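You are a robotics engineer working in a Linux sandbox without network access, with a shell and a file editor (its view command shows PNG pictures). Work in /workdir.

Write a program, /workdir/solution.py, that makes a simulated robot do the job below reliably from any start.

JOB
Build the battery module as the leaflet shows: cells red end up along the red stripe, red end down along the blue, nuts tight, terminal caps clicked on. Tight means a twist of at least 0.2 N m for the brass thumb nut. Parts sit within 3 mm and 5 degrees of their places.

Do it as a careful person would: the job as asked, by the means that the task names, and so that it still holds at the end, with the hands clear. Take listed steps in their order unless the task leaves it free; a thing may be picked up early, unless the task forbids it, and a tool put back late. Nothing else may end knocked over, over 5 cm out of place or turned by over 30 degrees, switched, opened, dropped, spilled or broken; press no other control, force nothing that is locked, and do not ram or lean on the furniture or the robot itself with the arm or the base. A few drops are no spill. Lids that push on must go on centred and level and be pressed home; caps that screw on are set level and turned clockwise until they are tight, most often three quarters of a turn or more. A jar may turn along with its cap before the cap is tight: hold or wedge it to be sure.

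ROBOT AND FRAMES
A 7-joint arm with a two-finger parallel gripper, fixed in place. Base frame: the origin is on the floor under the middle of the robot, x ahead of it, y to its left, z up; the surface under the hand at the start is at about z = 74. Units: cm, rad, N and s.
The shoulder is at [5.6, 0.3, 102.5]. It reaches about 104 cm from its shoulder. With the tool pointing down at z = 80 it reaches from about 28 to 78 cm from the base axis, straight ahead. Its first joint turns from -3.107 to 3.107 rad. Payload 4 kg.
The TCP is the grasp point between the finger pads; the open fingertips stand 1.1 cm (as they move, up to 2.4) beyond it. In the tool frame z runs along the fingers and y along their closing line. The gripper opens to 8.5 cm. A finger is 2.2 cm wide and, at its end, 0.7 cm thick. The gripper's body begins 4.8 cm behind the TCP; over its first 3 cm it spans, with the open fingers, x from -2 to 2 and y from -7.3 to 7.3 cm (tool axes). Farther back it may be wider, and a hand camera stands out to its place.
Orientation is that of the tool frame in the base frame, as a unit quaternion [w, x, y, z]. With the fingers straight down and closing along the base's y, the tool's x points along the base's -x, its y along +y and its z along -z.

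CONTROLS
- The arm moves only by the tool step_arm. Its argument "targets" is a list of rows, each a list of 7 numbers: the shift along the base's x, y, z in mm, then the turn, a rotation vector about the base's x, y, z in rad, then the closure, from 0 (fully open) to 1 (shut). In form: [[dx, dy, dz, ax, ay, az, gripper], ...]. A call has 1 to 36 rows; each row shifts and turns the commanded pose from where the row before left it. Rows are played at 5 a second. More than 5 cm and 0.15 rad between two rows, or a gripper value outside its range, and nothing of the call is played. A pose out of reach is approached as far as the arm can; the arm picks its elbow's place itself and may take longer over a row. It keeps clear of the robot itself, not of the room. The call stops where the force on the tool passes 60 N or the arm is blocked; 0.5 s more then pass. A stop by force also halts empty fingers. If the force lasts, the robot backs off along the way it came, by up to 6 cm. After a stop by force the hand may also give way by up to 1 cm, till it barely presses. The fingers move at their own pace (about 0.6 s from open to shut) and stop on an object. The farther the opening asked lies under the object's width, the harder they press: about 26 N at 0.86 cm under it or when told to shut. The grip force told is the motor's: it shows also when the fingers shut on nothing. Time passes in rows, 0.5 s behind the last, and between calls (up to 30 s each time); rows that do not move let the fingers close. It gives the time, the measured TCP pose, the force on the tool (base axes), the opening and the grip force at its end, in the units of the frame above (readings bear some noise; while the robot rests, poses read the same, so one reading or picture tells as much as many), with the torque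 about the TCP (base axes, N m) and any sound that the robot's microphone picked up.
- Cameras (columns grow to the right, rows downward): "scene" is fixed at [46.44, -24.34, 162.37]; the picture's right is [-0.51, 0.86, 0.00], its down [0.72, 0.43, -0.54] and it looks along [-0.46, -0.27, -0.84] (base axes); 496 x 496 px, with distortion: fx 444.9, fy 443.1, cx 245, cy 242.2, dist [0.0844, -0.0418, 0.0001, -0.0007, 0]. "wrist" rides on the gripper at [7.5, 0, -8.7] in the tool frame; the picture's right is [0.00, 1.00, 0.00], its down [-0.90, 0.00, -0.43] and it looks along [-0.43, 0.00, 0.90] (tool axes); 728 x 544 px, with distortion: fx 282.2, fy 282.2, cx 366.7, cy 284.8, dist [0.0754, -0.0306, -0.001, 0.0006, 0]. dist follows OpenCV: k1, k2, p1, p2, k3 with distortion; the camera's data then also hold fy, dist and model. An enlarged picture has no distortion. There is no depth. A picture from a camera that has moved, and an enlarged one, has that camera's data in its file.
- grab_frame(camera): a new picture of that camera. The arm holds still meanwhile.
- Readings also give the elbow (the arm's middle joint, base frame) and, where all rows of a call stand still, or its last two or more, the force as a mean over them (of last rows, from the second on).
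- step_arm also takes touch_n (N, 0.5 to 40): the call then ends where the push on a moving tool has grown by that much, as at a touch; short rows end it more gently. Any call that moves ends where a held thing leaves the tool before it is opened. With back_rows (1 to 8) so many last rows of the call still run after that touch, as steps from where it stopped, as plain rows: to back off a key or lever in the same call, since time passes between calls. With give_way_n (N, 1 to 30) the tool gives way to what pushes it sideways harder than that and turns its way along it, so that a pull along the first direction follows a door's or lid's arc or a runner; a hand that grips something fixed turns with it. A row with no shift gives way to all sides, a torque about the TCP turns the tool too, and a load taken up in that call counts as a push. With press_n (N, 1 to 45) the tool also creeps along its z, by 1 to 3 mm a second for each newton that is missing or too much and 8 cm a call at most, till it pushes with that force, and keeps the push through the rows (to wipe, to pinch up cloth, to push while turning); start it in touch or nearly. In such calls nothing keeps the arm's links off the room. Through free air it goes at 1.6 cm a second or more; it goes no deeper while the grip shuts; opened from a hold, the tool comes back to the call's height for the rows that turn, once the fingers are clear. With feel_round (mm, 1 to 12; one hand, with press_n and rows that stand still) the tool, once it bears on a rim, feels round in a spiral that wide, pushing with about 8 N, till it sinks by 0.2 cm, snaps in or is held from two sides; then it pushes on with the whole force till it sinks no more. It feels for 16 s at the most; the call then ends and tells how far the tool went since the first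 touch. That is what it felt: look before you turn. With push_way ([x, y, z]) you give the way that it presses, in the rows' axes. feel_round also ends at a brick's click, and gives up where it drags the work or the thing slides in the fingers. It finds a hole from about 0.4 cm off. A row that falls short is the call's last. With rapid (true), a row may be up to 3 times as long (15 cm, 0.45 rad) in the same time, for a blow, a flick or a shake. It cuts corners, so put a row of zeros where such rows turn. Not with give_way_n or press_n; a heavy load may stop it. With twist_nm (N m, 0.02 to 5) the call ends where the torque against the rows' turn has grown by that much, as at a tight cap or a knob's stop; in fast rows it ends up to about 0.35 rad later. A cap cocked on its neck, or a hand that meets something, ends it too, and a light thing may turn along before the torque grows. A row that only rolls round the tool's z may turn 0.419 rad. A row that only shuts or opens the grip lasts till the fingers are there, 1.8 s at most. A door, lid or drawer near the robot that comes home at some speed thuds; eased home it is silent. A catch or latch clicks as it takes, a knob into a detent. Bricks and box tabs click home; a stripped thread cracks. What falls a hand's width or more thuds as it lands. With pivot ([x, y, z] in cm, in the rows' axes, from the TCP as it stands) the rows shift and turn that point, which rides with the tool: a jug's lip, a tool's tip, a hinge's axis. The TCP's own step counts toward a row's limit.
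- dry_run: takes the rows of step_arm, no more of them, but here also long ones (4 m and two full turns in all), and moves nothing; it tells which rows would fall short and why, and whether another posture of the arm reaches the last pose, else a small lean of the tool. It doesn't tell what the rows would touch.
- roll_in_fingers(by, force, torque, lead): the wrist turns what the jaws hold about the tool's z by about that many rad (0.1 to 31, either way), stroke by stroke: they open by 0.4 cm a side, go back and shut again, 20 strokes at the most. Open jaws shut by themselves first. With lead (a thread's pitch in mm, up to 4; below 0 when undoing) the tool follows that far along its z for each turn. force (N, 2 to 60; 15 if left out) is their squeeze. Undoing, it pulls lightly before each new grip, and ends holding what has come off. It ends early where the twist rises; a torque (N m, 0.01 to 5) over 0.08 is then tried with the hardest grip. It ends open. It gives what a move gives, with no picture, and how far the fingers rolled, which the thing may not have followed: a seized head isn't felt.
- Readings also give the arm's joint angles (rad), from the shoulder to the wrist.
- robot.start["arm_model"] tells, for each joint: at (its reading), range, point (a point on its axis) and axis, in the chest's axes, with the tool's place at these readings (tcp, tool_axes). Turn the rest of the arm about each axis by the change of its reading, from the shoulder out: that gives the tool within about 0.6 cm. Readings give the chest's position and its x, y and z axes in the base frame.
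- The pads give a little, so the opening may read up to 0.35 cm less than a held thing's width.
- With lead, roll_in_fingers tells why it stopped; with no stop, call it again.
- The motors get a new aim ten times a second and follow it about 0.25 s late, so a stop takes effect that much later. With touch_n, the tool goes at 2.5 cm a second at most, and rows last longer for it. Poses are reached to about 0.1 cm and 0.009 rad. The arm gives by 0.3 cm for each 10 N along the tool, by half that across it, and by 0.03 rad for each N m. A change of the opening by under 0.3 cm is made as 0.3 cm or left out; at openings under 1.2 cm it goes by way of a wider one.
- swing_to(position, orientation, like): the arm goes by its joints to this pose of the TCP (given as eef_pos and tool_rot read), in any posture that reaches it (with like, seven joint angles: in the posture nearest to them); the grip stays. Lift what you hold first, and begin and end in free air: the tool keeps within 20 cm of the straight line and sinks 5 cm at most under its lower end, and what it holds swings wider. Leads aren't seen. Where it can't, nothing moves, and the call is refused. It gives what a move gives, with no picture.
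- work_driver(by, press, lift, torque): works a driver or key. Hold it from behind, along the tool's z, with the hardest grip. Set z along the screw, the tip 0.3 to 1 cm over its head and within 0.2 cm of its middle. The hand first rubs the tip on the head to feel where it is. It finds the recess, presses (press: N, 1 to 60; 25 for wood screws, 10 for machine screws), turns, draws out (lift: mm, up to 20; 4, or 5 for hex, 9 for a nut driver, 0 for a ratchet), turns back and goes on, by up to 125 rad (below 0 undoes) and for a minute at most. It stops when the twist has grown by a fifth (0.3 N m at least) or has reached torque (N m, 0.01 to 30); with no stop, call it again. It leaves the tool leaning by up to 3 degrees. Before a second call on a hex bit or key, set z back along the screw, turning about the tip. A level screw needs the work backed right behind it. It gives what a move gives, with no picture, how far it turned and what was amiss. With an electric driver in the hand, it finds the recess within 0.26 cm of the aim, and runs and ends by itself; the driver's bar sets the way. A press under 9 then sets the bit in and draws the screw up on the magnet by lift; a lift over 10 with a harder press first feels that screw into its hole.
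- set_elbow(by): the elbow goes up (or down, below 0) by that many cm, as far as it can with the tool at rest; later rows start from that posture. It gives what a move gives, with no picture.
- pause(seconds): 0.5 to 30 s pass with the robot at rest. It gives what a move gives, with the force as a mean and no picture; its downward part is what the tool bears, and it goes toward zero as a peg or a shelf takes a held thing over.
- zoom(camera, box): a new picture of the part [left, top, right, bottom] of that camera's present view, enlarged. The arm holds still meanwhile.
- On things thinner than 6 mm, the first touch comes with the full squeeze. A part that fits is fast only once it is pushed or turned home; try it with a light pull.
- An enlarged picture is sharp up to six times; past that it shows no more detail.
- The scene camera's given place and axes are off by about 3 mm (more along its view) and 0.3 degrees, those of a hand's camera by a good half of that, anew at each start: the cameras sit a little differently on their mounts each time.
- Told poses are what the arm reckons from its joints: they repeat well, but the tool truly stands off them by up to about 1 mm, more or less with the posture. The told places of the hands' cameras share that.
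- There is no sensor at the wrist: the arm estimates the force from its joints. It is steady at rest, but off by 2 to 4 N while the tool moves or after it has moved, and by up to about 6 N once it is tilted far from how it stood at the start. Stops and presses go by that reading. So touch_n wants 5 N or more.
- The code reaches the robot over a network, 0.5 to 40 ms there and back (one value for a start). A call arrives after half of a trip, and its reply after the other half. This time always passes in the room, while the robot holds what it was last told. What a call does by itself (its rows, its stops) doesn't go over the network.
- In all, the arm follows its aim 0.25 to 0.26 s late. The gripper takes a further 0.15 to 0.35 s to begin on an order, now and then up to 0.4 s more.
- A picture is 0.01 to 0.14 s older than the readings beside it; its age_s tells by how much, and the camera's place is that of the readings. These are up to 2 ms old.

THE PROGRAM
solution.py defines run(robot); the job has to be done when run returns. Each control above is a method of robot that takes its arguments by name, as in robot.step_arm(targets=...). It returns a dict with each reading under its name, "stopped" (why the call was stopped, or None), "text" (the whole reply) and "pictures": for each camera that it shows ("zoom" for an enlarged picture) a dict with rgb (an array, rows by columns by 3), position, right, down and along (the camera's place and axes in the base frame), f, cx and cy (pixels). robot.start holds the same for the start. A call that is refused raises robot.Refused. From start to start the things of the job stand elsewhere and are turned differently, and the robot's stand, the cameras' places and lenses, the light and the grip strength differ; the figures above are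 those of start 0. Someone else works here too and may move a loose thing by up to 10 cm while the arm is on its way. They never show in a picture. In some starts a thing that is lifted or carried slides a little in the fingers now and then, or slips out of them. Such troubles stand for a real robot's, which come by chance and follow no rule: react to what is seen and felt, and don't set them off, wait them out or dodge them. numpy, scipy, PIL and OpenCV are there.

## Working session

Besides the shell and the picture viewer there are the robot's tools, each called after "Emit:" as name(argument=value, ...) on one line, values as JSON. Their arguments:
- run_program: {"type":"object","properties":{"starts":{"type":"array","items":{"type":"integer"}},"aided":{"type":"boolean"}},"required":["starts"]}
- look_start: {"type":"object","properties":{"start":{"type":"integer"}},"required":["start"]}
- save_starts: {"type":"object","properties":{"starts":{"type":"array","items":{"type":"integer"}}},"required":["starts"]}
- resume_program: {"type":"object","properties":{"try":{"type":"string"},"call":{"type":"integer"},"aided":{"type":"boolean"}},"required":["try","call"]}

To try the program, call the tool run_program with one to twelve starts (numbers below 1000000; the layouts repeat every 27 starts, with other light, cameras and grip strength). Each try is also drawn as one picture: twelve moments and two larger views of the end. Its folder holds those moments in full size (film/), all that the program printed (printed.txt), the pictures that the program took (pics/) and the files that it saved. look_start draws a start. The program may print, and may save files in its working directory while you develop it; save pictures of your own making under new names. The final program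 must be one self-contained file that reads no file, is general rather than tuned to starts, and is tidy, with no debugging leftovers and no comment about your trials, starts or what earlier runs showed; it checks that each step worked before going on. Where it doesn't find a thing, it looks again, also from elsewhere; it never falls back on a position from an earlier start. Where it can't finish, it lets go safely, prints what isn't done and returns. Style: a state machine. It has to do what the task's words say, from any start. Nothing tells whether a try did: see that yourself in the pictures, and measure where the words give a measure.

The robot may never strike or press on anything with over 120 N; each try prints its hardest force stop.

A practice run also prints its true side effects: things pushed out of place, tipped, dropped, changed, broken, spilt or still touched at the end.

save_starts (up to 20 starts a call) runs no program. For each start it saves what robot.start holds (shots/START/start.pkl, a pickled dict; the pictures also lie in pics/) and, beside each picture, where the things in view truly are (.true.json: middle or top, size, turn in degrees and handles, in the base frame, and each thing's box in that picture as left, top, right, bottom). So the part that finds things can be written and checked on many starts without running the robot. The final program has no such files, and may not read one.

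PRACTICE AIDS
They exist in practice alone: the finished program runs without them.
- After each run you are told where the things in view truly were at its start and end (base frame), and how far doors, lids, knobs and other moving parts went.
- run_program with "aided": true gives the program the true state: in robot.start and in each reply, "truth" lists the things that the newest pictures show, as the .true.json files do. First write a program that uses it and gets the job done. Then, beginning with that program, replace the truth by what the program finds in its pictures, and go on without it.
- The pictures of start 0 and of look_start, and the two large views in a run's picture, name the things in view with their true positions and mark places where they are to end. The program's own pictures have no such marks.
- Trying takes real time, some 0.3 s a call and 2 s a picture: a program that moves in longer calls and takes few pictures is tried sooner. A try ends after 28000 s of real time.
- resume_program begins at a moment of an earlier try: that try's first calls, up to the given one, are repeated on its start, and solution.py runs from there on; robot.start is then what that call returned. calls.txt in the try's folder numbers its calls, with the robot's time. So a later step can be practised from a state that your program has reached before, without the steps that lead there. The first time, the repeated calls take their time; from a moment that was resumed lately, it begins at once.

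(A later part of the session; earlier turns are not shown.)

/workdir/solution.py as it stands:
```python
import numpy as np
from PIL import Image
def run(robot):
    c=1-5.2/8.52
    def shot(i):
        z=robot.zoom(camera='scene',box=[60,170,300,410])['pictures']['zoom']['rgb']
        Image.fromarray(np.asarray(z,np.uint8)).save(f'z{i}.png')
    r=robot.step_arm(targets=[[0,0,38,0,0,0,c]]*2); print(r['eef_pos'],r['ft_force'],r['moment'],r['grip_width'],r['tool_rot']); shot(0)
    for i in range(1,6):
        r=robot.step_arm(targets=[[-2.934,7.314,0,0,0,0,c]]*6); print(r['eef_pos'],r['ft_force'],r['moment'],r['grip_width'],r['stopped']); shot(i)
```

```bash
cd /workdir && ls && wc -l src/* && cat dev/build.py
```

```text
dev
out
pics
runs
shots
solution.py
src
start0
tools
   234 src/10_core.py
   335 src/20_shapes.py
   378 src/30_vision.py
   383 src/40_world.py
   222 src/50_arm.py
   470 src/60_plan.py
   679 src/70_job.py
  2701 total
"""build.py [final] | [resume SNAPFILE]"""
import glob,sys,re,os
src=''.join(open(f).read() for f in sorted(glob.glob('/workdir/src/*.py')))
if sys.argv[1:2]!=['final']:
    job=src[src.index('class Job'):]
    states=sorted(set(re.findall(r'return self\.(\w+)\b(?![(.\[])',job)+re.findall(r'(?:else|=) self\.(\w+)\b(?![(.\[])',job))&set(re.findall(r'\n    def (\w+)\(self\)',job))-set(re.findall(r'@property\n    def (\w+)',job)))
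    res=repr(open(sys.argv[2],'rb').read()) if sys.argv[1:2]==['resume'] else None
    src+=f'\n\nSTATES = {states}\nRESUME = {res}\nDROPS = {os.environ.get("DROPS", "{}")}\nSEED = {os.environ.get("SEED", 0)}\n'+open('/workdir/dev/tail.py').read()
compile(src,'s','exec'); open('/workdir/solution.py','w').write(src); print(len(src.split('\n')),'lines')
```

```bash
cd /workdir && cat src/70_job.py
```

```text
# ---------------------------------------------------------------- the leaflet's steps

@dataclass(frozen=True)
class Step:
    label: str
    name: str
    place: tuple            # of the middle of the part's underside, in the base's frame
    entry: float            # how far above its seat the part first meets the module
    yaw: float = 0.0
    red_up: bool = True
    copper: bool = False
    tightens: bool = False  # the nut is on its post already
    onward: float = 0.0     # the way along the base's x in which the row of cells grows

    def seats(self, thing):
        """The poses, in the base's frame, in which the part is rightly seated."""
        span = thing.kind.span
        yaws = YAWS if not span else [self.yaw] if self.name == 'bar' else [0, np.pi]
        return [at(*self.place, yaw) @ (UPRIGHT if self.red_up else RED_END_DOWN) for yaw in yaws]

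    def preference(self, tool):
        """Extra cost of a tool pose in the base's frame."""
        if self.name == 'nut':
            return np.inf if tool[2, 2] > -0.9995 else 0.5 * (1 - tool[0, 0] * np.sign(self.place[0]))
        if self.name in ('frame', 'bar'):
            return 0.6 * abs(tool[0, 0])
        return 3.0 * abs(tool[0, 1]) + 0.8 * (1 - self.onward * tool[0, 0]) if self.name == 'cell' else 0.0


def leaflet_steps(base):
    """The steps in the leaflet's order.

    Both nuts are run down before either is tightened: a lone tight nut would tip the clamp plate.
    """
    outward = np.sign(base[:2, 0] @ (base[:2, 3] - SHOULDER[:2])) or 1
    row = list(enumerate((x * outward for x in (-3.9, -1.3, 1.3, 3.9)), 1))
    return [Step('cooling plate', 'cooler', (0, 0, 3.6), 0.9),
            *(Step(f'cell {n} on the blue side', 'cell', (x, 1.8, 1.5), 2.1, red_up=False, onward=outward)
              for n, x in row),
            *(Step(f'cell {n} on the red side', 'cell', (x, -1.8, 1.5), 2.1, onward=outward) for n, x in row),
            Step('upper frame', 'frame', (0, 0, 7.0), 3.0),
            Step('copper bus bar', 'bar', (0, 1.8, 8.0), 0.2, yaw=np.pi, copper=True),
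            Step('nickel bus bar', 'bar', (0, -1.8, 8.0), 0.2),
            Step('clamp plate', 'clamp', (0, 0, 8.3), 2.3),
            Step('first nut', 'nut', (POST_X, 0, 9.1), 0.9),
            Step('second nut', 'nut', (-POST_X, 0, 9.1), 0.9),
            Step('tightening of the second nut', 'nut', (-POST_X, 0, 9.05), 0.9, tightens=True),
            Step('tightening of the first nut', 'nut', (POST_X, 0, 9.05), 0.9, tightens=True),
            Step('red cap', 'red cap', (2.6, -1.8, 9.55), 1.0),
            Step('black cap', 'black cap', (-2.6, 1.8, 9.55), 1.0)]


# ---------------------------------------------------------------- the state machine

COPPER_WARMTH = 0.35
NUT_TWIST = 0.32            # N m
LEAST_TWIST = 0.26
RUN_DOWN = 27.0             # turn that takes a nut from the start of its thread to just above the plate
PATIENCE = 200              # states that one step may take; a setback counts as ten


class Job:
    """Each state is a method that returns the next state."""

    def __init__(self, robot):
        self.robot = robot
        self.arm = Arm(robot)
        self.eye = Eye(robot, self.arm)
        self.world = World()
        self.planner = Planner(self.world, self.arm)
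        scene = View(robot.start['pictures']['scene'])
        self.world.ground.update(scene, Solids())
        self.bearing = bearing_of(scene.on_plane(scene.centre[None], TABLE)[0])
        self.reset()

    def reset(self):
        self.steps = leaflet_steps(np.eye(4))
        self.ready = False          # the base stands well and the camera is calibrated
        self.plan = None
        self.in_hand = None         # pose of the held part in the tool's frame
        self.site = None            # pose of the module as seen from where the hand is
        self.misses = 0             # tries at seating the held part
        self.lookouts = iter(())    # poses from which a stray part is yet to be sought
        self.patience = PATIENCE

    def run(self):
        state = self.survey
        while state:
            self.patience -= 1
            try:
                state = state() if self.patience > 0 else self.give_up()
            except (Setback, self.robot.Refused) as setback:
                print(f'Setback in {state.__name__}: {setback}')
                self.patience -= 10
                self.planner.shunned.append(self.arm.pose)
                state = self.recover

    @property
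    def step(self):
        return self.steps[0]

    @property
    def base(self):
        if not self.world.one('base'):
            raise Setback('the base is not where it was')
        return self.world.one('base')

    # ---- moving and looking

    def carry_along(self):
        if self.world.held:
            self.world.held.pose = self.arm.pose @ self.in_hand

    def load(self):
        """Points on the held part, in the tool's frame."""
        return carry(self.in_hand, self.world.held.kind.shape.skin) if self.world.held else np.zeros((0, 3))

    def travel(self, goal):
        opening = max(self.arm.opening, FULL_OPENING * (1 - self.arm.closure))
        self.arm.follow(self.planner.way(self.arm.aim, goal, opening, self.load()))
        self.carry_along()

    def rise(self, height=SAFE_HEIGHT):
        """Goes straight up until the fingers and their load are at this height above the table."""
        arm = self.arm
        lowest = carry(arm.aim, np.vstack([*finger_solids(arm.opening).hulls(), self.load()]))[:, 2].min()
        if lowest < TABLE + height:
            arm.follow([within_reach(T) for T in line(arm.aim, shifted(arm.aim, UP * (TABLE + height - lowest)))])
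        self.carry_along()

    def withdraw(self, height=SAFE_HEIGHT):
        """Takes the empty hand up, opens it and looks down."""
        self.rise(height)
        if self.arm.wound:
            self.arm.unwind()
        self.arm.grip(FULL_OPENING)
        return self.look()

    def look(self):
        view = self.eye.wide()
        self.world.update(view)
        return view

    def look_from(self, tool):
        self.arm.ask_opening(FULL_OPENING)
        self.travel(tool)
        return self.look()

    def look_from_above(self, tool):
        """Takes a picture from above a tool pose, unless the hand is there already. Tells whether it did."""
        above = within_reach(shifted(tool, UP * max(5.0, TABLE + 10.8 - tool[2, 3])))
        while hand_room(above, FULL_OPENING, self.world.solids()) < 0.7 and above[2, 3] < TABLE + 25:
            above = within_reach(shifted(above, UP))
        if distance(above[:3, 3], self.arm.pose[:3, 3]) < 2.5 and lean_between(above, self.arm.pose) < 0.4:
            return False
        self.look_from(above)
        return True

    def overviews(self):
        """Poses from which the table is seen, the likeliest first."""
        for reach, tilt, height, turns in ((44, 0.45, 34, (-0.33, 0.33)), (32, 0.2, 30, (0.3, -0.3)),
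                                           (58, 0.4, 28, (-0.4, 0, 0.4)), (44, 0.4, 34, (0.8, -0.8, -1.3, 1.3))):
            for bearing in np.clip(self.bearing + np.array(turns), -3.0, 3.0):
                tool = pose(polar(reach, bearing, TABLE + height), pointing_down(bearing, tilt))
                if self.planner.overhang(tool) < 5:
                    yield tool

    def search(self, found, most=None):
        """Looks from one place after another until found() holds."""
        for tool in itertools.islice(self.overviews(), most):
            if found():
                break
            self.look_from(tool)
        return found()

    def locate_module(self, view):
        """Measures the module from where the hand is: the arm's reckoning is a little off in each posture."""
        fit = fit_edges(view, self.world.shape_of(self.base), self.base.pose,
                        np.array([0.08, 0.08, 0.04, 0.001, 0.001, 0.005]), self.world.surroundings(self.base))
        self.site = fit.pose if fit.support > 0.45 else self.base.pose

    # ---- getting ready

    def survey(self):
        self.arm.grip(FULL_OPENING)
        self.arm.swing(pose(polar(44, self.bearing - 0.33, TABLE + 34), pointing_down(self.bearing - 0.33, 0.45)))
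        self.search(lambda: not any(self.world.missing(name) for name in KINDS), most=4)
        if not self.search(lambda: self.world.one('base')):
            raise Setback('the base was not found')
        self.bearing = bearing_of(self.base.middle)
        return self.choose

    def move_base(self):
        """Slides the base to where the hand can stand upright over all of it. Parts in its way are moved first."""
        base, arm = self.base, self.arm
        site = self.planner.new_site(base)
        if site is None:
            self.look_from(self.planner.vantage(base.skin[::20], but=[base]))
            raise Setback('there is no free place for the base')
        grip, goal, self.planner.track, blockers = site
        if blockers:
            self.plan = next(filter(None, map(self.plan_for, blockers)), None)
            if self.plan is None:
                raise Setback('the way of the base cannot be cleared')
            return self.approach
        if self.look_from_above(grip.tool):
            return self.choose
        self.reach_down(grip.tool, grip.opening, 1.5)
        self.squeeze(grip)
        try:
            arm.play([T @ inverse(grip.in_hand) for T in line(base.pose, goal, 0.8)])
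            reached = arm.pose @ grip.in_hand
            base.pose, base.sharpness = at(*reached[:2, 3], TABLE, yaw_of(reached)), 0.0
        finally:
            arm.grip(grip.opening)
        self.withdraw()
        return self.choose

    def calibrate(self):
        """Finds how the camera truly sits, from three views of the base."""
        base, views = self.base, []
        for turned in (-1.3, 0.0, 1.3):
            yaw = bearing_of(base.middle) + turned
            self.travel(within_reach(pose(base.pose[:3, 3] + UP * 15.5, pointing_down(yaw))))
            if not self.world.confirm(self.eye.wide(), base):
                raise Setback('the base is not where it was')
            views.append(self.eye.close_up(np.vstack(base.solids.hulls())))
        for _ in range(2):
            fits = [fit_edges(view, base.kind.shape, base.pose, np.array([0.25, 0.25, 0.15, 0.004, 0.004, 0.02]),
                              self.world.surroundings(base)) for view in views]
            if min(fit.support for fit in fits) < 0.5:
                raise Setback('the base was not seen well')
            correction, T = calibrate(views, fits)
            base.pose = at(*T[:2, 3], TABLE, yaw_of(T))
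        self.eye.correction = correction
        for thing in self.world.things:
            thing.sharpness = 0.0
        self.steps, self.ready, self.planner.track = leaflet_steps(base.pose), True, Solids()
        return self.choose

    # ---- parts that have gone astray

    def lose(self, name, *hints):
        """Begins a search for a part that may lie anywhere and in any attitude, likeliest near the hints."""
        self.world.lose(name, hints)
        self.lookouts = self.hiding_places(hints)

    def hiding_places(self, hints):
        """Poses that look at the hints, over the whole table, and then in between the larger things."""
        for hint in hints[:1] * 2:
            yield self.planner.vantage(circle(*hint[:2, 3], TABLE + 1, 6.0, 12))
        yield from itertools.islice(self.overviews(), 2)
        shelters = [thing for name in ('base', 'tray', 'rack') for thing in self.world.all(name)]
        for thing in sorted(shelters, key=lambda thing: distance(thing.middle, (hints or [self.arm.pose])[0][:3, 3])):
            for _ in range(4):
                yield self.planner.vantage(thing.skin[::20], but=self.world.things)

    def examine(self):
        """Looks closely at a part whose attitude is in doubt."""
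        doubted = self.world.unsure()[0]
        self.look_from(self.planner.vantage(doubted.skin[::len(doubted.skin) // 40], but=[doubted]))
        for thing in self.world.unsure():
            if distance(thing.middle, doubted.middle) < 3:
                self.world.pinpoint(self.eye.close_up(np.vstack(thing.solids.hulls(1.0))), thing)
        return self.choose

    # ---- choosing a part and a grip

    def suitable(self):
        """The loose parts that could serve the present step."""
        things = self.world.all(self.step.name)
        return [thing for thing in things if thing.warmth > COPPER_WARMTH] if self.step.copper else things

    def turning(self, thing):
        """By how many quarter turns a part is off the attitude that the step needs; -1 for one that is askew."""
        return -1 if thing.askew else 1 - round(thing.pose[2, 2]) * (1 if self.step.red_up else -1)

    def plan_for(self, thing):
        """What to do next with this part: mount it, turn it, bring it nearer or take it out of the way."""
        planner, step = self.planner, self.step

        def mounting():
            plan = planner.mount(thing, step)
            return plan.cost if plan else np.inf

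        if not self.ready or thing not in self.suitable():
            standing = not thing.askew and abs(thing.pose[2, 2]) > 0.9
            return (standing and planner.relocate(thing, upright_grips(thing))) or planner.righting(thing, True)
        if self.turning(thing) == 0:
            plan = planner.mount(thing, step) or planner.relocate(thing, upright_grips(thing), mounting)
            if plan or thing.kind.span:
                return plan
        return planner.righting(thing, step.red_up, mounting)

    def best_plan(self):
        """The easiest plan for a part that is askew, else for one of those that need least turning."""
        things = sorted(self.suitable(), key=lambda thing: -self.world.solids(but=[thing]).gap(thing.middle + UP, 8.0))
        for turning in (-1, 0, 1, 2):
            plans = (self.plan_for(thing) for thing in things if self.turning(thing) == turning)
            plans = list(itertools.islice(filter(None, plans), 1 if turning else 3))
            if plans:
                return min(plans, key=lambda plan: plan.cost)
        return None

    def choose(self):
        world = self.world
        if not self.steps:
            return self.finish
        if not self.search(lambda: world.one('base')):
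            raise Setback('the base was not found')
        if self.mounted_part():
            return self.tighten if self.step.tightens else self.verify
        if world.unsure():
            return self.examine
        lookout = next(self.lookouts, None) if any(map(world.missing, world.astray)) else None
        if lookout is not None:
            self.look_from(lookout)
            return self.choose
        if not self.ready:
            return self.calibrate if self.planner.site_ok(self.base.pose) else self.move_base
        if not self.search(self.suitable):
            self.lose(self.step.name)
            raise Setback(f'the part for the {self.step.label} was not found')
< truncated lines 326-378 >
....eye.wide(), thing, 0.25, self.world.solids(but=[thing]), either_way=False)
        if fit.share < 0.25:
            return
        if fit.support < 0.4:
            raise Setback('the part is not between the fingers')
        thing.pose = fit.pose
        centred = shifted(grip.tool, (carry(thing.pose, grip.centre) - carry(before, grip.centre)) * (1, 1, 0))
        if distance(arm.pose[:3, 3], centred[:3, 3]) > (0.05 if thing.name == 'nut' else 0.1):
            arm.go(centred, 0.05)

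    def squeeze(self, grip):
        arm = self.arm
        arm.grip(grip.width - 1.0)
        if not grip.width - 0.45 < arm.opening < grip.width + 0.2:
            opening = arm.opening
            arm.grip(grip.opening)
            raise Setback(f'the fingers closed to {opening} cm, not on the part')

    def approach(self):
        """Looks at the part from where the hand is to come down, and plans anew until that place holds good."""
        planned, grip = self.plan.thing, self.plan.grip
        if not self.look_from_above(shifted(grip.tool, 4.5 * (grip.way - UP))):
            return self.take
        thing = min(self.world.all(planned.name), key=lambda thing: distance(thing.middle, planned.middle), default=None)
        if thing is None or distance(thing.middle, planned.middle) > 3 or not thing.sure:
            return self.choose
        self.plan = self.plan_for(thing)
        return self.approach if self.plan else self.choose

    def lift(self, thing, grip):
        """Lifts the gripped part. One that is askew may be caught under something, and is lifted by touch."""
        arm = self.arm
        off_centre = carry(inverse(arm.pose) @ thing.pose, grip.centre) - carry(grip.in_hand, grip.centre)
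        self.in_hand, self.misses = shifted(grip.in_hand, off_centre * (1, 0, 1)), 0
        self.world.drop([thing])
        self.world.held = thing
        if not thing.askew:
            arm.go(shifted(arm.aim, UP * grip.lift), pace=1.5)
        elif arm.feel(shifted(arm.aim, grip.way * grip.lift), 14):
            self.world.things.append(self.let_go(grip.opening - grip.width))
            raise Setback('the part is caught')

    def take(self):
        thing, grip, arm = self.plan.thing, self.plan.grip, self.arm
        try:
            self.reach_down(grip.tool, grip.opening, min(grip.lift + 1.0, 4.5), grip.way)
            self.centre_on(thing, grip)
            self.squeeze(grip)
            self.lift(thing, grip)
        except Setback:
            if not self.world.held:
                thing.sure = False
                self.lose(thing.name, thing.pose)
            arm.play(line(arm.aim, shifted(arm.aim, grip.way * 4.5)))
            raise
        return self.bring if self.plan.mounts else self.set_down

    def measure_held(self, view):
        """Measures how the part sits in the fingers: as before, slid or turned. Tells whether it was seen."""
        held, tool, grip = self.world.held, self.arm.pose, self.plan.grip
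        self.carry_along()
        ahead = unit(np.cross(tool[:3, 1], -UP))
        axes = np.column_stack([ahead, tool[:3, 1], np.cross(ahead, tool[:3, 1])])
        pivot, blockers = carry(held.pose, grip.centre), self.world.solids(but=[held])
        spin = float(HOLDS[held.name].is_round and held.kind.span > 0)
        lean = 0.02 if held.kind.radius > 2 or held.name == 'cell' else 0.002

        def fitted(slide, pitch, *sigma):
            start = shifted(nudged(held.pose, (0, 0, 0, 0, pitch, 0), pivot, axes)[0], slide)
            return fit_edges(view, held.kind.shape, start, np.array(sigma), blockers, pivot=pivot + slide, axes=axes)

        fit = fitted(0, 0, 0.012, 0.04, 0.3, lean / 2, lean, 0.004 + 0.03 * spin)
        slides = [(0, 0), (0.9 * axes[:, 2], 0), (-0.9 * tool[:3, :3] @ grip.tool[2, :3], 0)]
        for slide, pitch in slides + [(0, pitch) for pitch in (0.3, -0.3, 0.6, -0.6, 0.9, -0.9)]:
            loose = fitted(slide, pitch, 0.3, 0.05, 0.4, 2 * lean, 0.12, 0.004 + 0.1 * spin)
            fit = loose if loose.support > max(0.42, fit.support) + (0.08 if lean > 0.01 else 0.15) else fit
            if fit.support > 0.55:
                break
        if fit.support < 0.4:
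            return False
        held.pose, self.in_hand = fit.pose, inverse(tool) @ fit.pose
        return True

    def let_go(self, play):
        self.arm.grip(self.plan.grip.width + play)
        held, self.world.held = self.world.held, None
        return held

    def set_down(self):
        """Puts the held part down on the table, by touch."""
        goal, arm, held = self.plan.goal, self.arm, self.world.held
        self.travel(within_reach(shifted(goal, UP * 4.5) @ inverse(self.in_hand)))
        view = self.eye.wide()
        seen = self.measure_held(view)
        self.world.update(view)
        others, tool = self.world.solids(but=[held]), goal @ inverse(self.in_hand)
        if others.gap(carry(goal, held.kind.shape.skin)).min() < 0.5:
            raise Setback('the free place is taken')
        if not np.isfinite(strain(tool, STRETCH + 0.5)) or hand_room(shifted(tool, UP / 2), arm.opening, others) < 0:
            raise Setback('the part has turned in the fingers')
        if not arm.feel(shifted(tool, UP * 0.9), 9):
            arm.feel(shifted(tool, -UP * 0.2), 6, pace=0.2)
        as_planned = seen and arm.pose[2, 3] < tool[2, 3] + 0.5 and not held.askew and not self.misses
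        self.world.things.append(self.let_go(1.0))
        held.pose, held.sharpness = shifted(goal, UP * (TABLE - carry(goal, held.kind.shape.skin)[:, 2].min())), 0.0
        held.askew = all(abs(rest[2, 2] - goal[2, 2]) > 0.02 for rest in held.kind.rests)
        held.sure = as_planned and not held.askew
        if not held.sure:
            self.lose(held.name, held.pose)
        self.withdraw(8.5)
        return self.choose

    # ---- mounting it

    def over_seat(self, rise=0.0, aside=0.0):
        """The tool pose that holds the part so far above and beside its seat."""
        return self.site @ at(y=aside, z=rise) @ self.plan.goal @ inverse(self.in_hand)

    def height_left(self):
        return self.arm.pose[2, 3] - self.over_seat()[2, 3]

    def check_grip(self, view):
        """Makes sure that the part can still be seated as it sits in the fingers."""
        if not self.measure_held(view):
            raise Setback('the part was not seen in the fingers')
        tool, held = self.over_seat(), self.world.held
        room = hand_room(tool, self.plan.grip.width + 0.5, self.world.solids(but=[held]))
        askew = held.name == 'nut' and (np.hypot(*self.in_hand[:2, 3]) > 0.16 or tool[2, 2] > -0.9994)
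        if askew or room < -0.05 or not np.isfinite(strain(tool, STRETCH + 0.7)):
            raise Setback('the part has shifted in the fingers')

    def bring(self):
        """Carries the part over the module and looks at both."""
        self.site = self.base.pose
        self.travel(within_reach(self.over_seat(max(SAFE_HEIGHT - 0.7 - self.step.place[2], self.step.entry + 1.2))))
        view = self.eye.wide()
        self.check_grip(view)
        self.world.update(view)
        moved = distance(self.site[:3, 3], self.base.pose[:3, 3]) > 1.0
        self.site = self.base.pose
        return self.bring if moved else self.align

    def align(self):
        """Brings the part to just above its seat, by pictures that show both."""
        step, arm, held = self.step, self.arm, self.world.held
        rise = step.entry + 0.55
        aside = 0.2 * np.sign(step.place[1]) if step.name == 'cell' else 0.0
        arm.go(within_reach(self.over_seat(max(rise, self.height_left()), aside)), 0.07)
        if arm.feel(self.over_seat(rise, aside), 9):
            raise Setback('the part met something above its seat')
        for _ in range(4):
            self.carry_along()
            target = carry(self.site, circle(*step.place[:2], step.place[2] + step.entry, 3.0, 8))
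            view = self.eye.close_up(np.vstack(held.solids.hulls(0.6) + [target]))
            self.check_grip(view)
            self.locate_module(view)
            corners = carry(self.in_hand, np.vstack(held.kind.shape.solids.hulls()))
            miss = carry(self.over_seat(rise, aside), corners) - carry(arm.pose, corners)
            if np.linalg.norm(miss[:, :2], axis=1).max() < 0.15:
                arm.go(self.over_seat(rise), 0.04)
                return self.screw if step.name == 'nut' else self.insert
            arm.go(self.over_seat(rise, aside), 0.05)
        raise Setback('the part could not be lined up')

    def insert(self):
        """Lowers the part into its seat, feeling round for it after a miss. A cap is pressed until it snaps on."""
        arm, is_cap = self.arm, 'cap' in self.step.name
        force = 26 + 4 * self.misses if is_cap else 10 + 3 * self.misses
        arm.feel(self.over_seat(-0.03 * force), force, pace=0.2)
        if self.misses and self.height_left() > self.step.entry - 0.4 and not is_cap:
            arm.feel_round(10)
        if self.height_left() < 0.25 and (not is_cap or arm.snapped):
            return self.release
        self.misses += 1
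        arm.go(self.over_seat(self.step.entry + 0.55))
        if self.misses > 2:
            raise Setback('the part does not go in')
        return self.align

    def screw(self):
        """Sets the nut on its post and runs it down to just above the clamp plate."""
        arm, turned = self.arm, 0.0
        arm.feel(self.over_seat(0.35), 6, pace=0.1)
        if self.height_left() > 0.75:
            raise Setback('the nut does not go onto its post')
        self.world.held, nut = None, self.world.held
        while turned < RUN_DOWN - 1:
            turned += arm.roll(RUN_DOWN - turned, force=15)
            if arm.reading['stopped']:
                break
        self.world.held = nut
        return self.release

    def release(self):
        part = self.let_go(1.2 if self.step.name == 'nut' else 0.55)
        part.pose = self.plan.goal
        self.world.mounted.append(part)
        return self.verify

    def mounted_part(self):
        """The part that sits at the present step's place, or None."""
        return next((part for part in self.world.mounted
                     if part.name == self.step.name and distance(part.pose[:2, 3], self.step.place[:2]) < 1), None)

    def tighten(self):
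        """Turns a nut that is on its post until it is tight."""
        arm, nut = self.arm, self.mounted_part()

        def tool(site):
            tools = [grip.tool for grip in upright_grips(Thing('nut', site @ nut.pose), tilts=(0,))]
            return min(tools, key=lambda T: self.planner.effort(T, 0) + self.step.preference(inverse(site) @ T))

        self.look_from_above(tool(self.base.pose))
        self.reach_down(shifted(tool(self.base.pose), UP * 1.8), 3.8)
        self.locate_module(self.eye.wide())
        self.reach_down(tool(self.site), 3.8)
        for _ in range(3):
            arm.roll(15, force=30, torque=NUT_TWIST)
            if arm.reading['stopped']:
                break
        short_of_it = re.search(r'at about ([\d.]+) n m', arm.text)
        if 'torque asked' not in arm.text and not (short_of_it and float(short_of_it.group(1)) >= LEAST_TWIST):
            raise Setback('the nut did not come tight')
        nut.pose = at(*self.step.place)
        return self.verify

    def in_place(self, view, part, least_support):
        """Whether a picture shows a mounted part on its seat. A nut that is not yet tight may stand a little higher."""
        self.locate_module(view)
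        seat = self.site @ part.pose
        self.world.mounted.remove(part)
        fit = fit_edges(view, part.kind.shape, seat, np.array([0.03, 0.03, 0.25, 0.01, 0.01, 0.005]), self.world.solids())
        self.world.mounted.append(part)
        proud, loose_nut = fit.pose[2, 3] - seat[2, 3], part.name == 'nut' and not self.step.tightens
        if fit.support < least_support or not -0.35 < proud < (0.6 if loose_nut else 0.35):
            return False
        part.pose = shifted(part.pose, UP * max(proud - 0.15, 0) * loose_nut)
        return True

    def second_look(self, part):
        """An enlarged picture of a mounted part, from a new side."""
        edges = carry(self.base.pose @ part.pose, part.kind.shape.edges[::4, :3])
        self.travel(self.planner.vantage(edges))
        return self.eye.close_up(np.vstack([edges - 2.0, edges + 2.0]))

    def verify(self):
        """Checks in a picture, and in doubt in two more, that the part sits in its place."""
        step, part = self.step, self.mounted_part()
        if not (self.in_place(self.withdraw(SAFE_HEIGHT + 1.5), part, 0.4)
                or any(self.in_place(self.second_look(part), part, 0.5) for _ in range(2))):
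            self.world.mounted.remove(part)
            self.lose(part.name, self.site @ part.pose)
            if step.tightens:
                self.steps.insert(0, replace(step, label='nut', tightens=False))
            raise Setback(f'the {step.label} is not in its place')
        self.steps.pop(0)
        self.patience, self.planner.shunned, self.planner.visited = PATIENCE, [], []
        return self.choose

    # ---- troubles and the end

    def holds_part(self):
        """Whether the part is still in the fingers. If it is not, the search for it begins."""
        held, plan = self.world.held, self.plan
        if held and (self.arm.opening < plan.grip.width - 0.5 or 'left the tool' in self.arm.text):
            self.carry_along()
            self.world.held = None
            fallen = shifted(held.pose, UP * (TABLE - held.skin[:, 2].min()))
            self.lose(held.name, fallen, *([self.base.pose @ plan.goal] if plan.mounts else []))
        return self.world.held is not None

    def recover(self):
        """Gets the hand clear and looks anew. A part that is still held is set aside, to be taken afresh."""
        if not self.holds_part():
            self.withdraw()
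            return self.choose if self.world.things else self.survey
        self.rise()
        plan = self.planner.setting_aside(self.world.held, replace(self.plan.grip, in_hand=self.in_hand), self.step.red_up)
        if plan is None:
            raise Setback('there is no place to set the part aside')
        self.plan = plan
        return self.set_down

    def give_up(self):
        """Lets go safely and tells what is left."""
        try:
            if self.holds_part():
                self.recover()()
            self.rise(20)
        except (Setback, self.robot.Refused):
            self.arm.play(line(self.arm.aim, shifted(self.arm.aim, -UP * 15), 0.5), touch_n=6)
            self.arm.grip(self.arm.opening + 1.0)
            self.arm.play([shifted(self.arm.aim, UP * 12)])
        print('Not done: ' + ', '.join(step.label for step in self.steps))

    def finish(self):
        self.rise(20)
        print('The module is built.')


def run(robot):
    Job(robot).run()
```

```bash
cd /workdir && sed -n 322,382p src/70_job.py; cat dev/tail.py
```

```text
            return self.calibrate if self.planner.site_ok(self.base.pose) else self.move_base
        if not self.search(self.suitable):
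            self.lose(self.step.name)
            raise Setback(f'the part for the {self.step.label} was not found')
        return self.choose if world.unsure() else self.choose_grip

    def choose_grip(self):
        self.plan = self.best_plan()
        if self.plan:
            return self.approach
        return self.rake if self.step.name == 'clamp' and not self.world.one('clamp').askew else self.make_room

    def make_room(self):
        """Plans to take away the nearest part that may be in the way."""
        wanted = self.suitable()
        gaps = {other: min(other.solids.gap(thing.skin).min() for thing in wanted)
                for other in self.world.things if other.name in HANDLES and other not in wanted}
        blockers = [other for other in sorted(gaps, key=gaps.get) if gaps[other] < 3.5 or other.askew]
        self.plan = next(filter(None, map(self.plan_for, blockers)), None)
        if self.plan:
            return self.approach
        wanted[0].sure = False
        raise Setback(f'no grip was found for the {self.step.label}')

    def rake(self):
        """Draws the clamp plate along its rest until it is within reach."""
        plate, arm = self.world.one('clamp'), self.arm
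        raking = self.planner.raking(plate)
        if raking is None:
            return self.make_room
        hook, end = raking
        if self.look_from_above(hook):
            return self.choose
        self.reach_down(hook, RAKE_OPENING)
        arm.feel(end, 15)
        way = (arm.pose[:3, 3] - hook[:3, 3]) * (1, 1, 0)
        plate.pose, plate.sharpness = shifted(plate.pose, way - RAKE_GAP * unit(way)), 0.0
        arm.go(shifted(arm.aim, -RAKE_GAP * unit(way)))
        self.withdraw(8.5)
        return self.choose

    # ---- taking a part

    def reach_down(self, tool, opening, clear=4.5, way=UP):
        """Lowers the open fingers to a pose, the last stretch by touch."""
        arm = self.arm
        arm.ask_opening(opening)
        entry = shifted(tool, way * min(clear, arm.aim[2, 3] - tool[2, 3]))
        above = within_reach(shifted(entry, UP * (arm.aim[2, 3] - entry[2, 3])))
        arm.follow([above] * 2 + line(above, entry))
        if arm.feel(tool, 9) and (arm.pose[:3, 3] - tool[:3, 3]) @ way > 0.25:
            raise Setback('the fingers met something on the way down')

    def centre_on(self, thing, grip):
        """Makes sure that the part is between the open fingers, and evens them out."""
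        arm, before = self.arm, thing.pose
        fit = self.world.measure(self.eye.wide(), thing, 0.25, self.world.solids(but=[thing]), either_way=False)
        if fit.share < 0.25:
            return
        if fit.support < 0.4:
            raise Setback('the part is not between the fingers')


# ======== development logging (not part of the final program)
import pickle as _pk, time as _time, traceback as _tb, builtins as _bi
_LOG = open('log.txt', 'w'); _J = [None]
np.set_printoptions(precision=3, suppress=True, linewidth=200)
def _log(*a):
    j = _J[0]
    _bi.print(f"[{j.robot._n} {j.arm.reading['time_s']:.0f}s]" if j else '', *a, file=_LOG, flush=True)
def print(*a):
    _log('PRINT', *a); _bi.print(f"[{_J[0].robot._n}]", *[str(x)[:150] for x in a])
_NAME = {id(k.shape): n for n, k in KINDS.items()}
_fit_edges = fit_edges; _QUIET = [0]
def _draw(view, items):
    im = np.ascontiguousarray(view.rgb.astype(np.uint8))
    for label, shape, T, bl in items:
        e, _ = edges_in_sight(view, shape, T, bl)
        uv = view.project(carry(T, e[:, :3]))
        for u, v in uv: cv2.circle(im, (int(round(u*16)), int(round(v*16))), 9, (255, 0, 255), -1, cv2.LINE_AA, 4)
        if len(uv) and label: cv2.putText(im, label, (int(uv[:, 0].min()), int(uv[:, 1].min())-2), 0, 0.35, (255, 255, 0), 1, cv2.LINE_AA)
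    cv2.imwrite(f'v{view.n:04d}.jpg', im[..., ::-1], [1, 88])
def fit_edges(view, shape, start, sigma, blockers=Solids(), **k):
    f = _fit_edges(view, shape, start, sigma, blockers, **k)
    if not _QUIET[0]:
        ax = k.get('axes', np.eye(3)); piv = k.get('pivot', start[:3, 3]); D = f.pose @ inverse(start)
        _log('   fit', view.n, _NAME.get(id(shape), 'module'), f'sup {f.support:.2f} sh {f.share:.2f} d', (carry(D, piv)-piv) @ ax, 'r', turn_vector(D[:3, :3]) @ ax, 'at', f.pose[:3, 3])
        view.items.append(('', shape, f.pose, blockers)); _draw(view, view.items)
    return f
def _wrap_eye(name):
    g = getattr(Eye, name)
    def w(self, *a):
        v = g(self, *a); v.n = self.robot._n; v.items = []
        j = _J[0]
        _pk.dump(dict(n=v.n, tool=self.arm.pose, w=self.arm.opening, corr=self.correction, in_hand=j.in_hand, astray=dict(j.world.astray), balance=self.balance, flags=[(t.askew, t.sure) for t in j.world.things], held=j.world.held and j.world.held.name,
                      things=[(t.name, t.pose, t.merit, t.warmth, t.sharpness) for t in j.world.things], mounted=[(t.name, t.pose) for t in j.world.mounted]), _STATE); _STATE.flush()
        return v
    setattr(Eye, name, w)
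_STATE = open('state.pkl', 'wb')
_wrap_eye('wide'); _wrap_eye('close_up')
_update = World.update
def _upd(self, view):
    before = {id(t): (t.name, t.middle) for t in self.things}; t0 = _time.process_time()
    _QUIET[0] += 1
    try: _update(self, view)
    finally: _QUIET[0] -= 1
    now = [(t.name, t.middle) for t in self.things]
    odd = [f"{t.name}{t.middle.round(1)}{'A' * t.askew}{'?' * (not t.sure)}z{t.pose[:3, 2].round(2)}m{t.merit:.2f}" for t in self.things if t.askew or not t.sure]
    gone = [f'{n}{p[:2].round(1)}' for n, p in before.values() if not any(m == n and distance(p, q) < 1 for m, q in now)]
    new = [f'{n}{p[:2].round(1)}' for n, p in now if not any(m == n and distance(p, q) < 1 for m, q in before.values())]
    _log('   update', view.n, f'{_time.process_time()-t0:.1f}s', 'gone', gone, 'new', new, 'missing', {n: self.missing(n) for n in KINDS if self.missing(n)}, *odd)
    view.items += [(t.name + ('v' if t.pose[2, 2] < -.7 else '' if t.pose[2, 2] > .7 else '-'), self.shape_of(t), t.pose, self.solids(but=[t])) for t in self.things]; _draw(view, view.items)
World.update = _upd
_pinpoint = World.pinpoint
def _pin(self, view, thing):
    old = list(self.things); t0 = _time.process_time(); _QUIET[0] += 1
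    try: _pinpoint(self, view, thing)
    finally: _QUIET[0] -= 1
    new = [t for t in self.things if t not in old]
    _log('   pinpoint', view.n, f'{_time.process_time()-t0:.1f}s', thing.name, [f"{t.middle.round(2)} askew {t.askew} z{t.pose[:3, 2].round(2)} x{t.pose[:3, 0].round(2)} merit {t.merit:.2f} sup {t.showing:.2f}" for t in new] or 'MIRAGE')
    _draw(view, [(t.name, t.kind.shape, t.pose, self.solids(but=[t])) for t in new])
World.pinpoint = _pin
# injected drops: DROPS = {label prefix: probability}
_RNG = [None]; _DONE = set()
_travel = Job.travel
def _trav(self, goal):
    held = self.world.held
    if held and DROPS and self.plan.mounts and self.step.label not in _DONE:
        _DONE.add(self.step.label)
        if _RNG[0].random() < max([p for k, p in DROPS.items() if self.step.label.startswith(k)] + [0]):
            poses = self.planner.way(self.arm.aim, goal, self.arm.opening, self.load())
            k = int(_RNG[0].integers(1, len(poses) + 1)); self.arm.play(poses[:k]); _log('INJECT drop', held.name, 'at', self.arm.pose[:3, 3], k, len(poses))
            self.arm.ask_opening(self.plan.grip.width + 1.5); self.arm.play((poses + poses[-1:] * 3)[k:k + 3])
            self.arm.reading = dict(self.arm.reading, text='the held thing left the tool'); raise Setback('injected drop')
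    return _travel(self, goal)
Job.travel = _trav
class _Spy:
    def __init__(s, r): s.__dict__['r'] = r
    def __getattr__(s, k):
        a = getattr(s.r, k)
        if k not in ('step_arm', 'roll_in_fingers', 'swing_to', 'pause', 'set_elbow'): return a
        def f(**kw):
            l = a(**kw); rows = kw.get('targets'); o = {x: y for x, y in kw.items() if x not in ('targets', 'position', 'orientation', 'like')}
            snd = [x for x in l['text'].split('\n') if any(w in x.lower() for w in ('sound', 'click', 'thud', 'hear', 'crack'))]
            _log(' ', k if not rows else f'{len(rows)}r {np.sum(rows, 0)[:3]/10}', o or '', 'p', l['eef_pos'], 'F', l['ft_force'], 'w', l['grip_width'], 'j37', round(l['joint angles'][2], 1), round(l['joint angles'][6], 1), (l['stopped'] or '')[:110], snd or '', {x: y for x, y in l.items() if 'roll' in x or 'strokes' in x} or '', l['text'][-300:] if 'feel_round' in kw else '')
            return l
        return f
def _wrap_state(name):
    g = getattr(Job, name)
    def w(self):
        _log('STATE', name, self.steps[0].label if self.steps else '')
        if name in ('take', 'set_down'): g_ = self.plan.grip; _log('   plan', self.plan.thing.name, 'mounts' if self.plan.mounts else f'to {self.plan.goal[:3, 3].round(1)} side {g_.side.round(2)}', f'cost {self.plan.cost:.2f} w {g_.width} open {g_.opening:.1f} z', g_.tool[:3, 2].round(2), 'way', g_.way.round(2), 'c', g_.centre.round(2))
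        if name in ('release', 'screw'): _log('   left %.2f' % self.height_left(), 'in hand', self.in_hand[:3, 3], self.in_hand[:3, 2])
        if name in SNAP and self.steps and self.ready: _pk.dump(_snapshot(self, name), open(f'snap{self.robot._n:04d}.pkl', 'wb'))
        return g(self)
    w.__name__ = name; setattr(Job, name, w)
SNAP = ('choose',)
def _snapshot(j, name):
    T = lambda t: dict(t.__dict__)
    return dict(state=name, n=j.robot._n, things=[T(t) for t in j.world.things], mounted=[T(t) for t in j.world.mounted], astray=j.world.astray, bare=np.packbits(j.world.ground.bare), top=np.packbits(j.world.ground.inland > 0), balance=j.eye.balance,
                corr=j.eye.correction, mount=j.eye.mount, lens={k: v for k, v in j.eye.lens.items() if k != 'rgb'}, bearing=j.bearing, left=[s.label for s in j.steps], row=[s.place[0] for s in j.steps if s.name == 'cell'], closure=j.arm.closure)
for _n in STATES: _wrap_state(_n)
def run(robot):
    if RESUME:
        s = _pk.loads(RESUME); j = Job.__new__(Job); j.robot = _Spy(robot); j.arm = Arm(j.robot); j.arm.closure = s['closure']
        if 'eef_pos' not in robot.start: j.arm.reading = robot.pause(seconds=0.5)
        j.eye = Eye.__new__(Eye); j.eye.__dict__.update(robot=j.robot, arm=j.arm, lens=dict(s['lens'], rgb=np.zeros((544, 728, 3))), mount=s['mount'], correction=s['corr'], balance=s.get('balance', NEUTRAL))
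        j.world = w = World(); j.planner = Planner(w, j.arm); w.astray = s.get('astray', {}); w.ground.bare = np.unpackbits(s['bare'])[:w.ground.bare.size].reshape(w.ground.bare.shape) > 0
        w.things = [Thing(**t) for t in s['things']]; w.mounted = [Thing(**t) for t in s['mounted']]
        j.bearing = s['bearing']; j.reset(); j.ready = True; j.steps = [x for x in leaflet_steps(w.one('base').pose) if x.label in s['left']]
        j.survey = getattr(j, s['state']); _J[0] = j; j.look()
    else: j = Job(_Spy(robot))
    _J[0] = j; _RNG[0] = np.random.default_rng(int(abs(robot.start['eef_pos'][0] * 1000 + robot.start['eef_pos'][1] * 77)) + SEED + int(np.asarray(robot.start['pictures']['scene']['rgb']).sum() if not RESUME else 0))
    try: j.run()
    except Exception: _log(_tb.format_exc()); _bi.print(_tb.format_exc()[-900:])
    _log('END')
```

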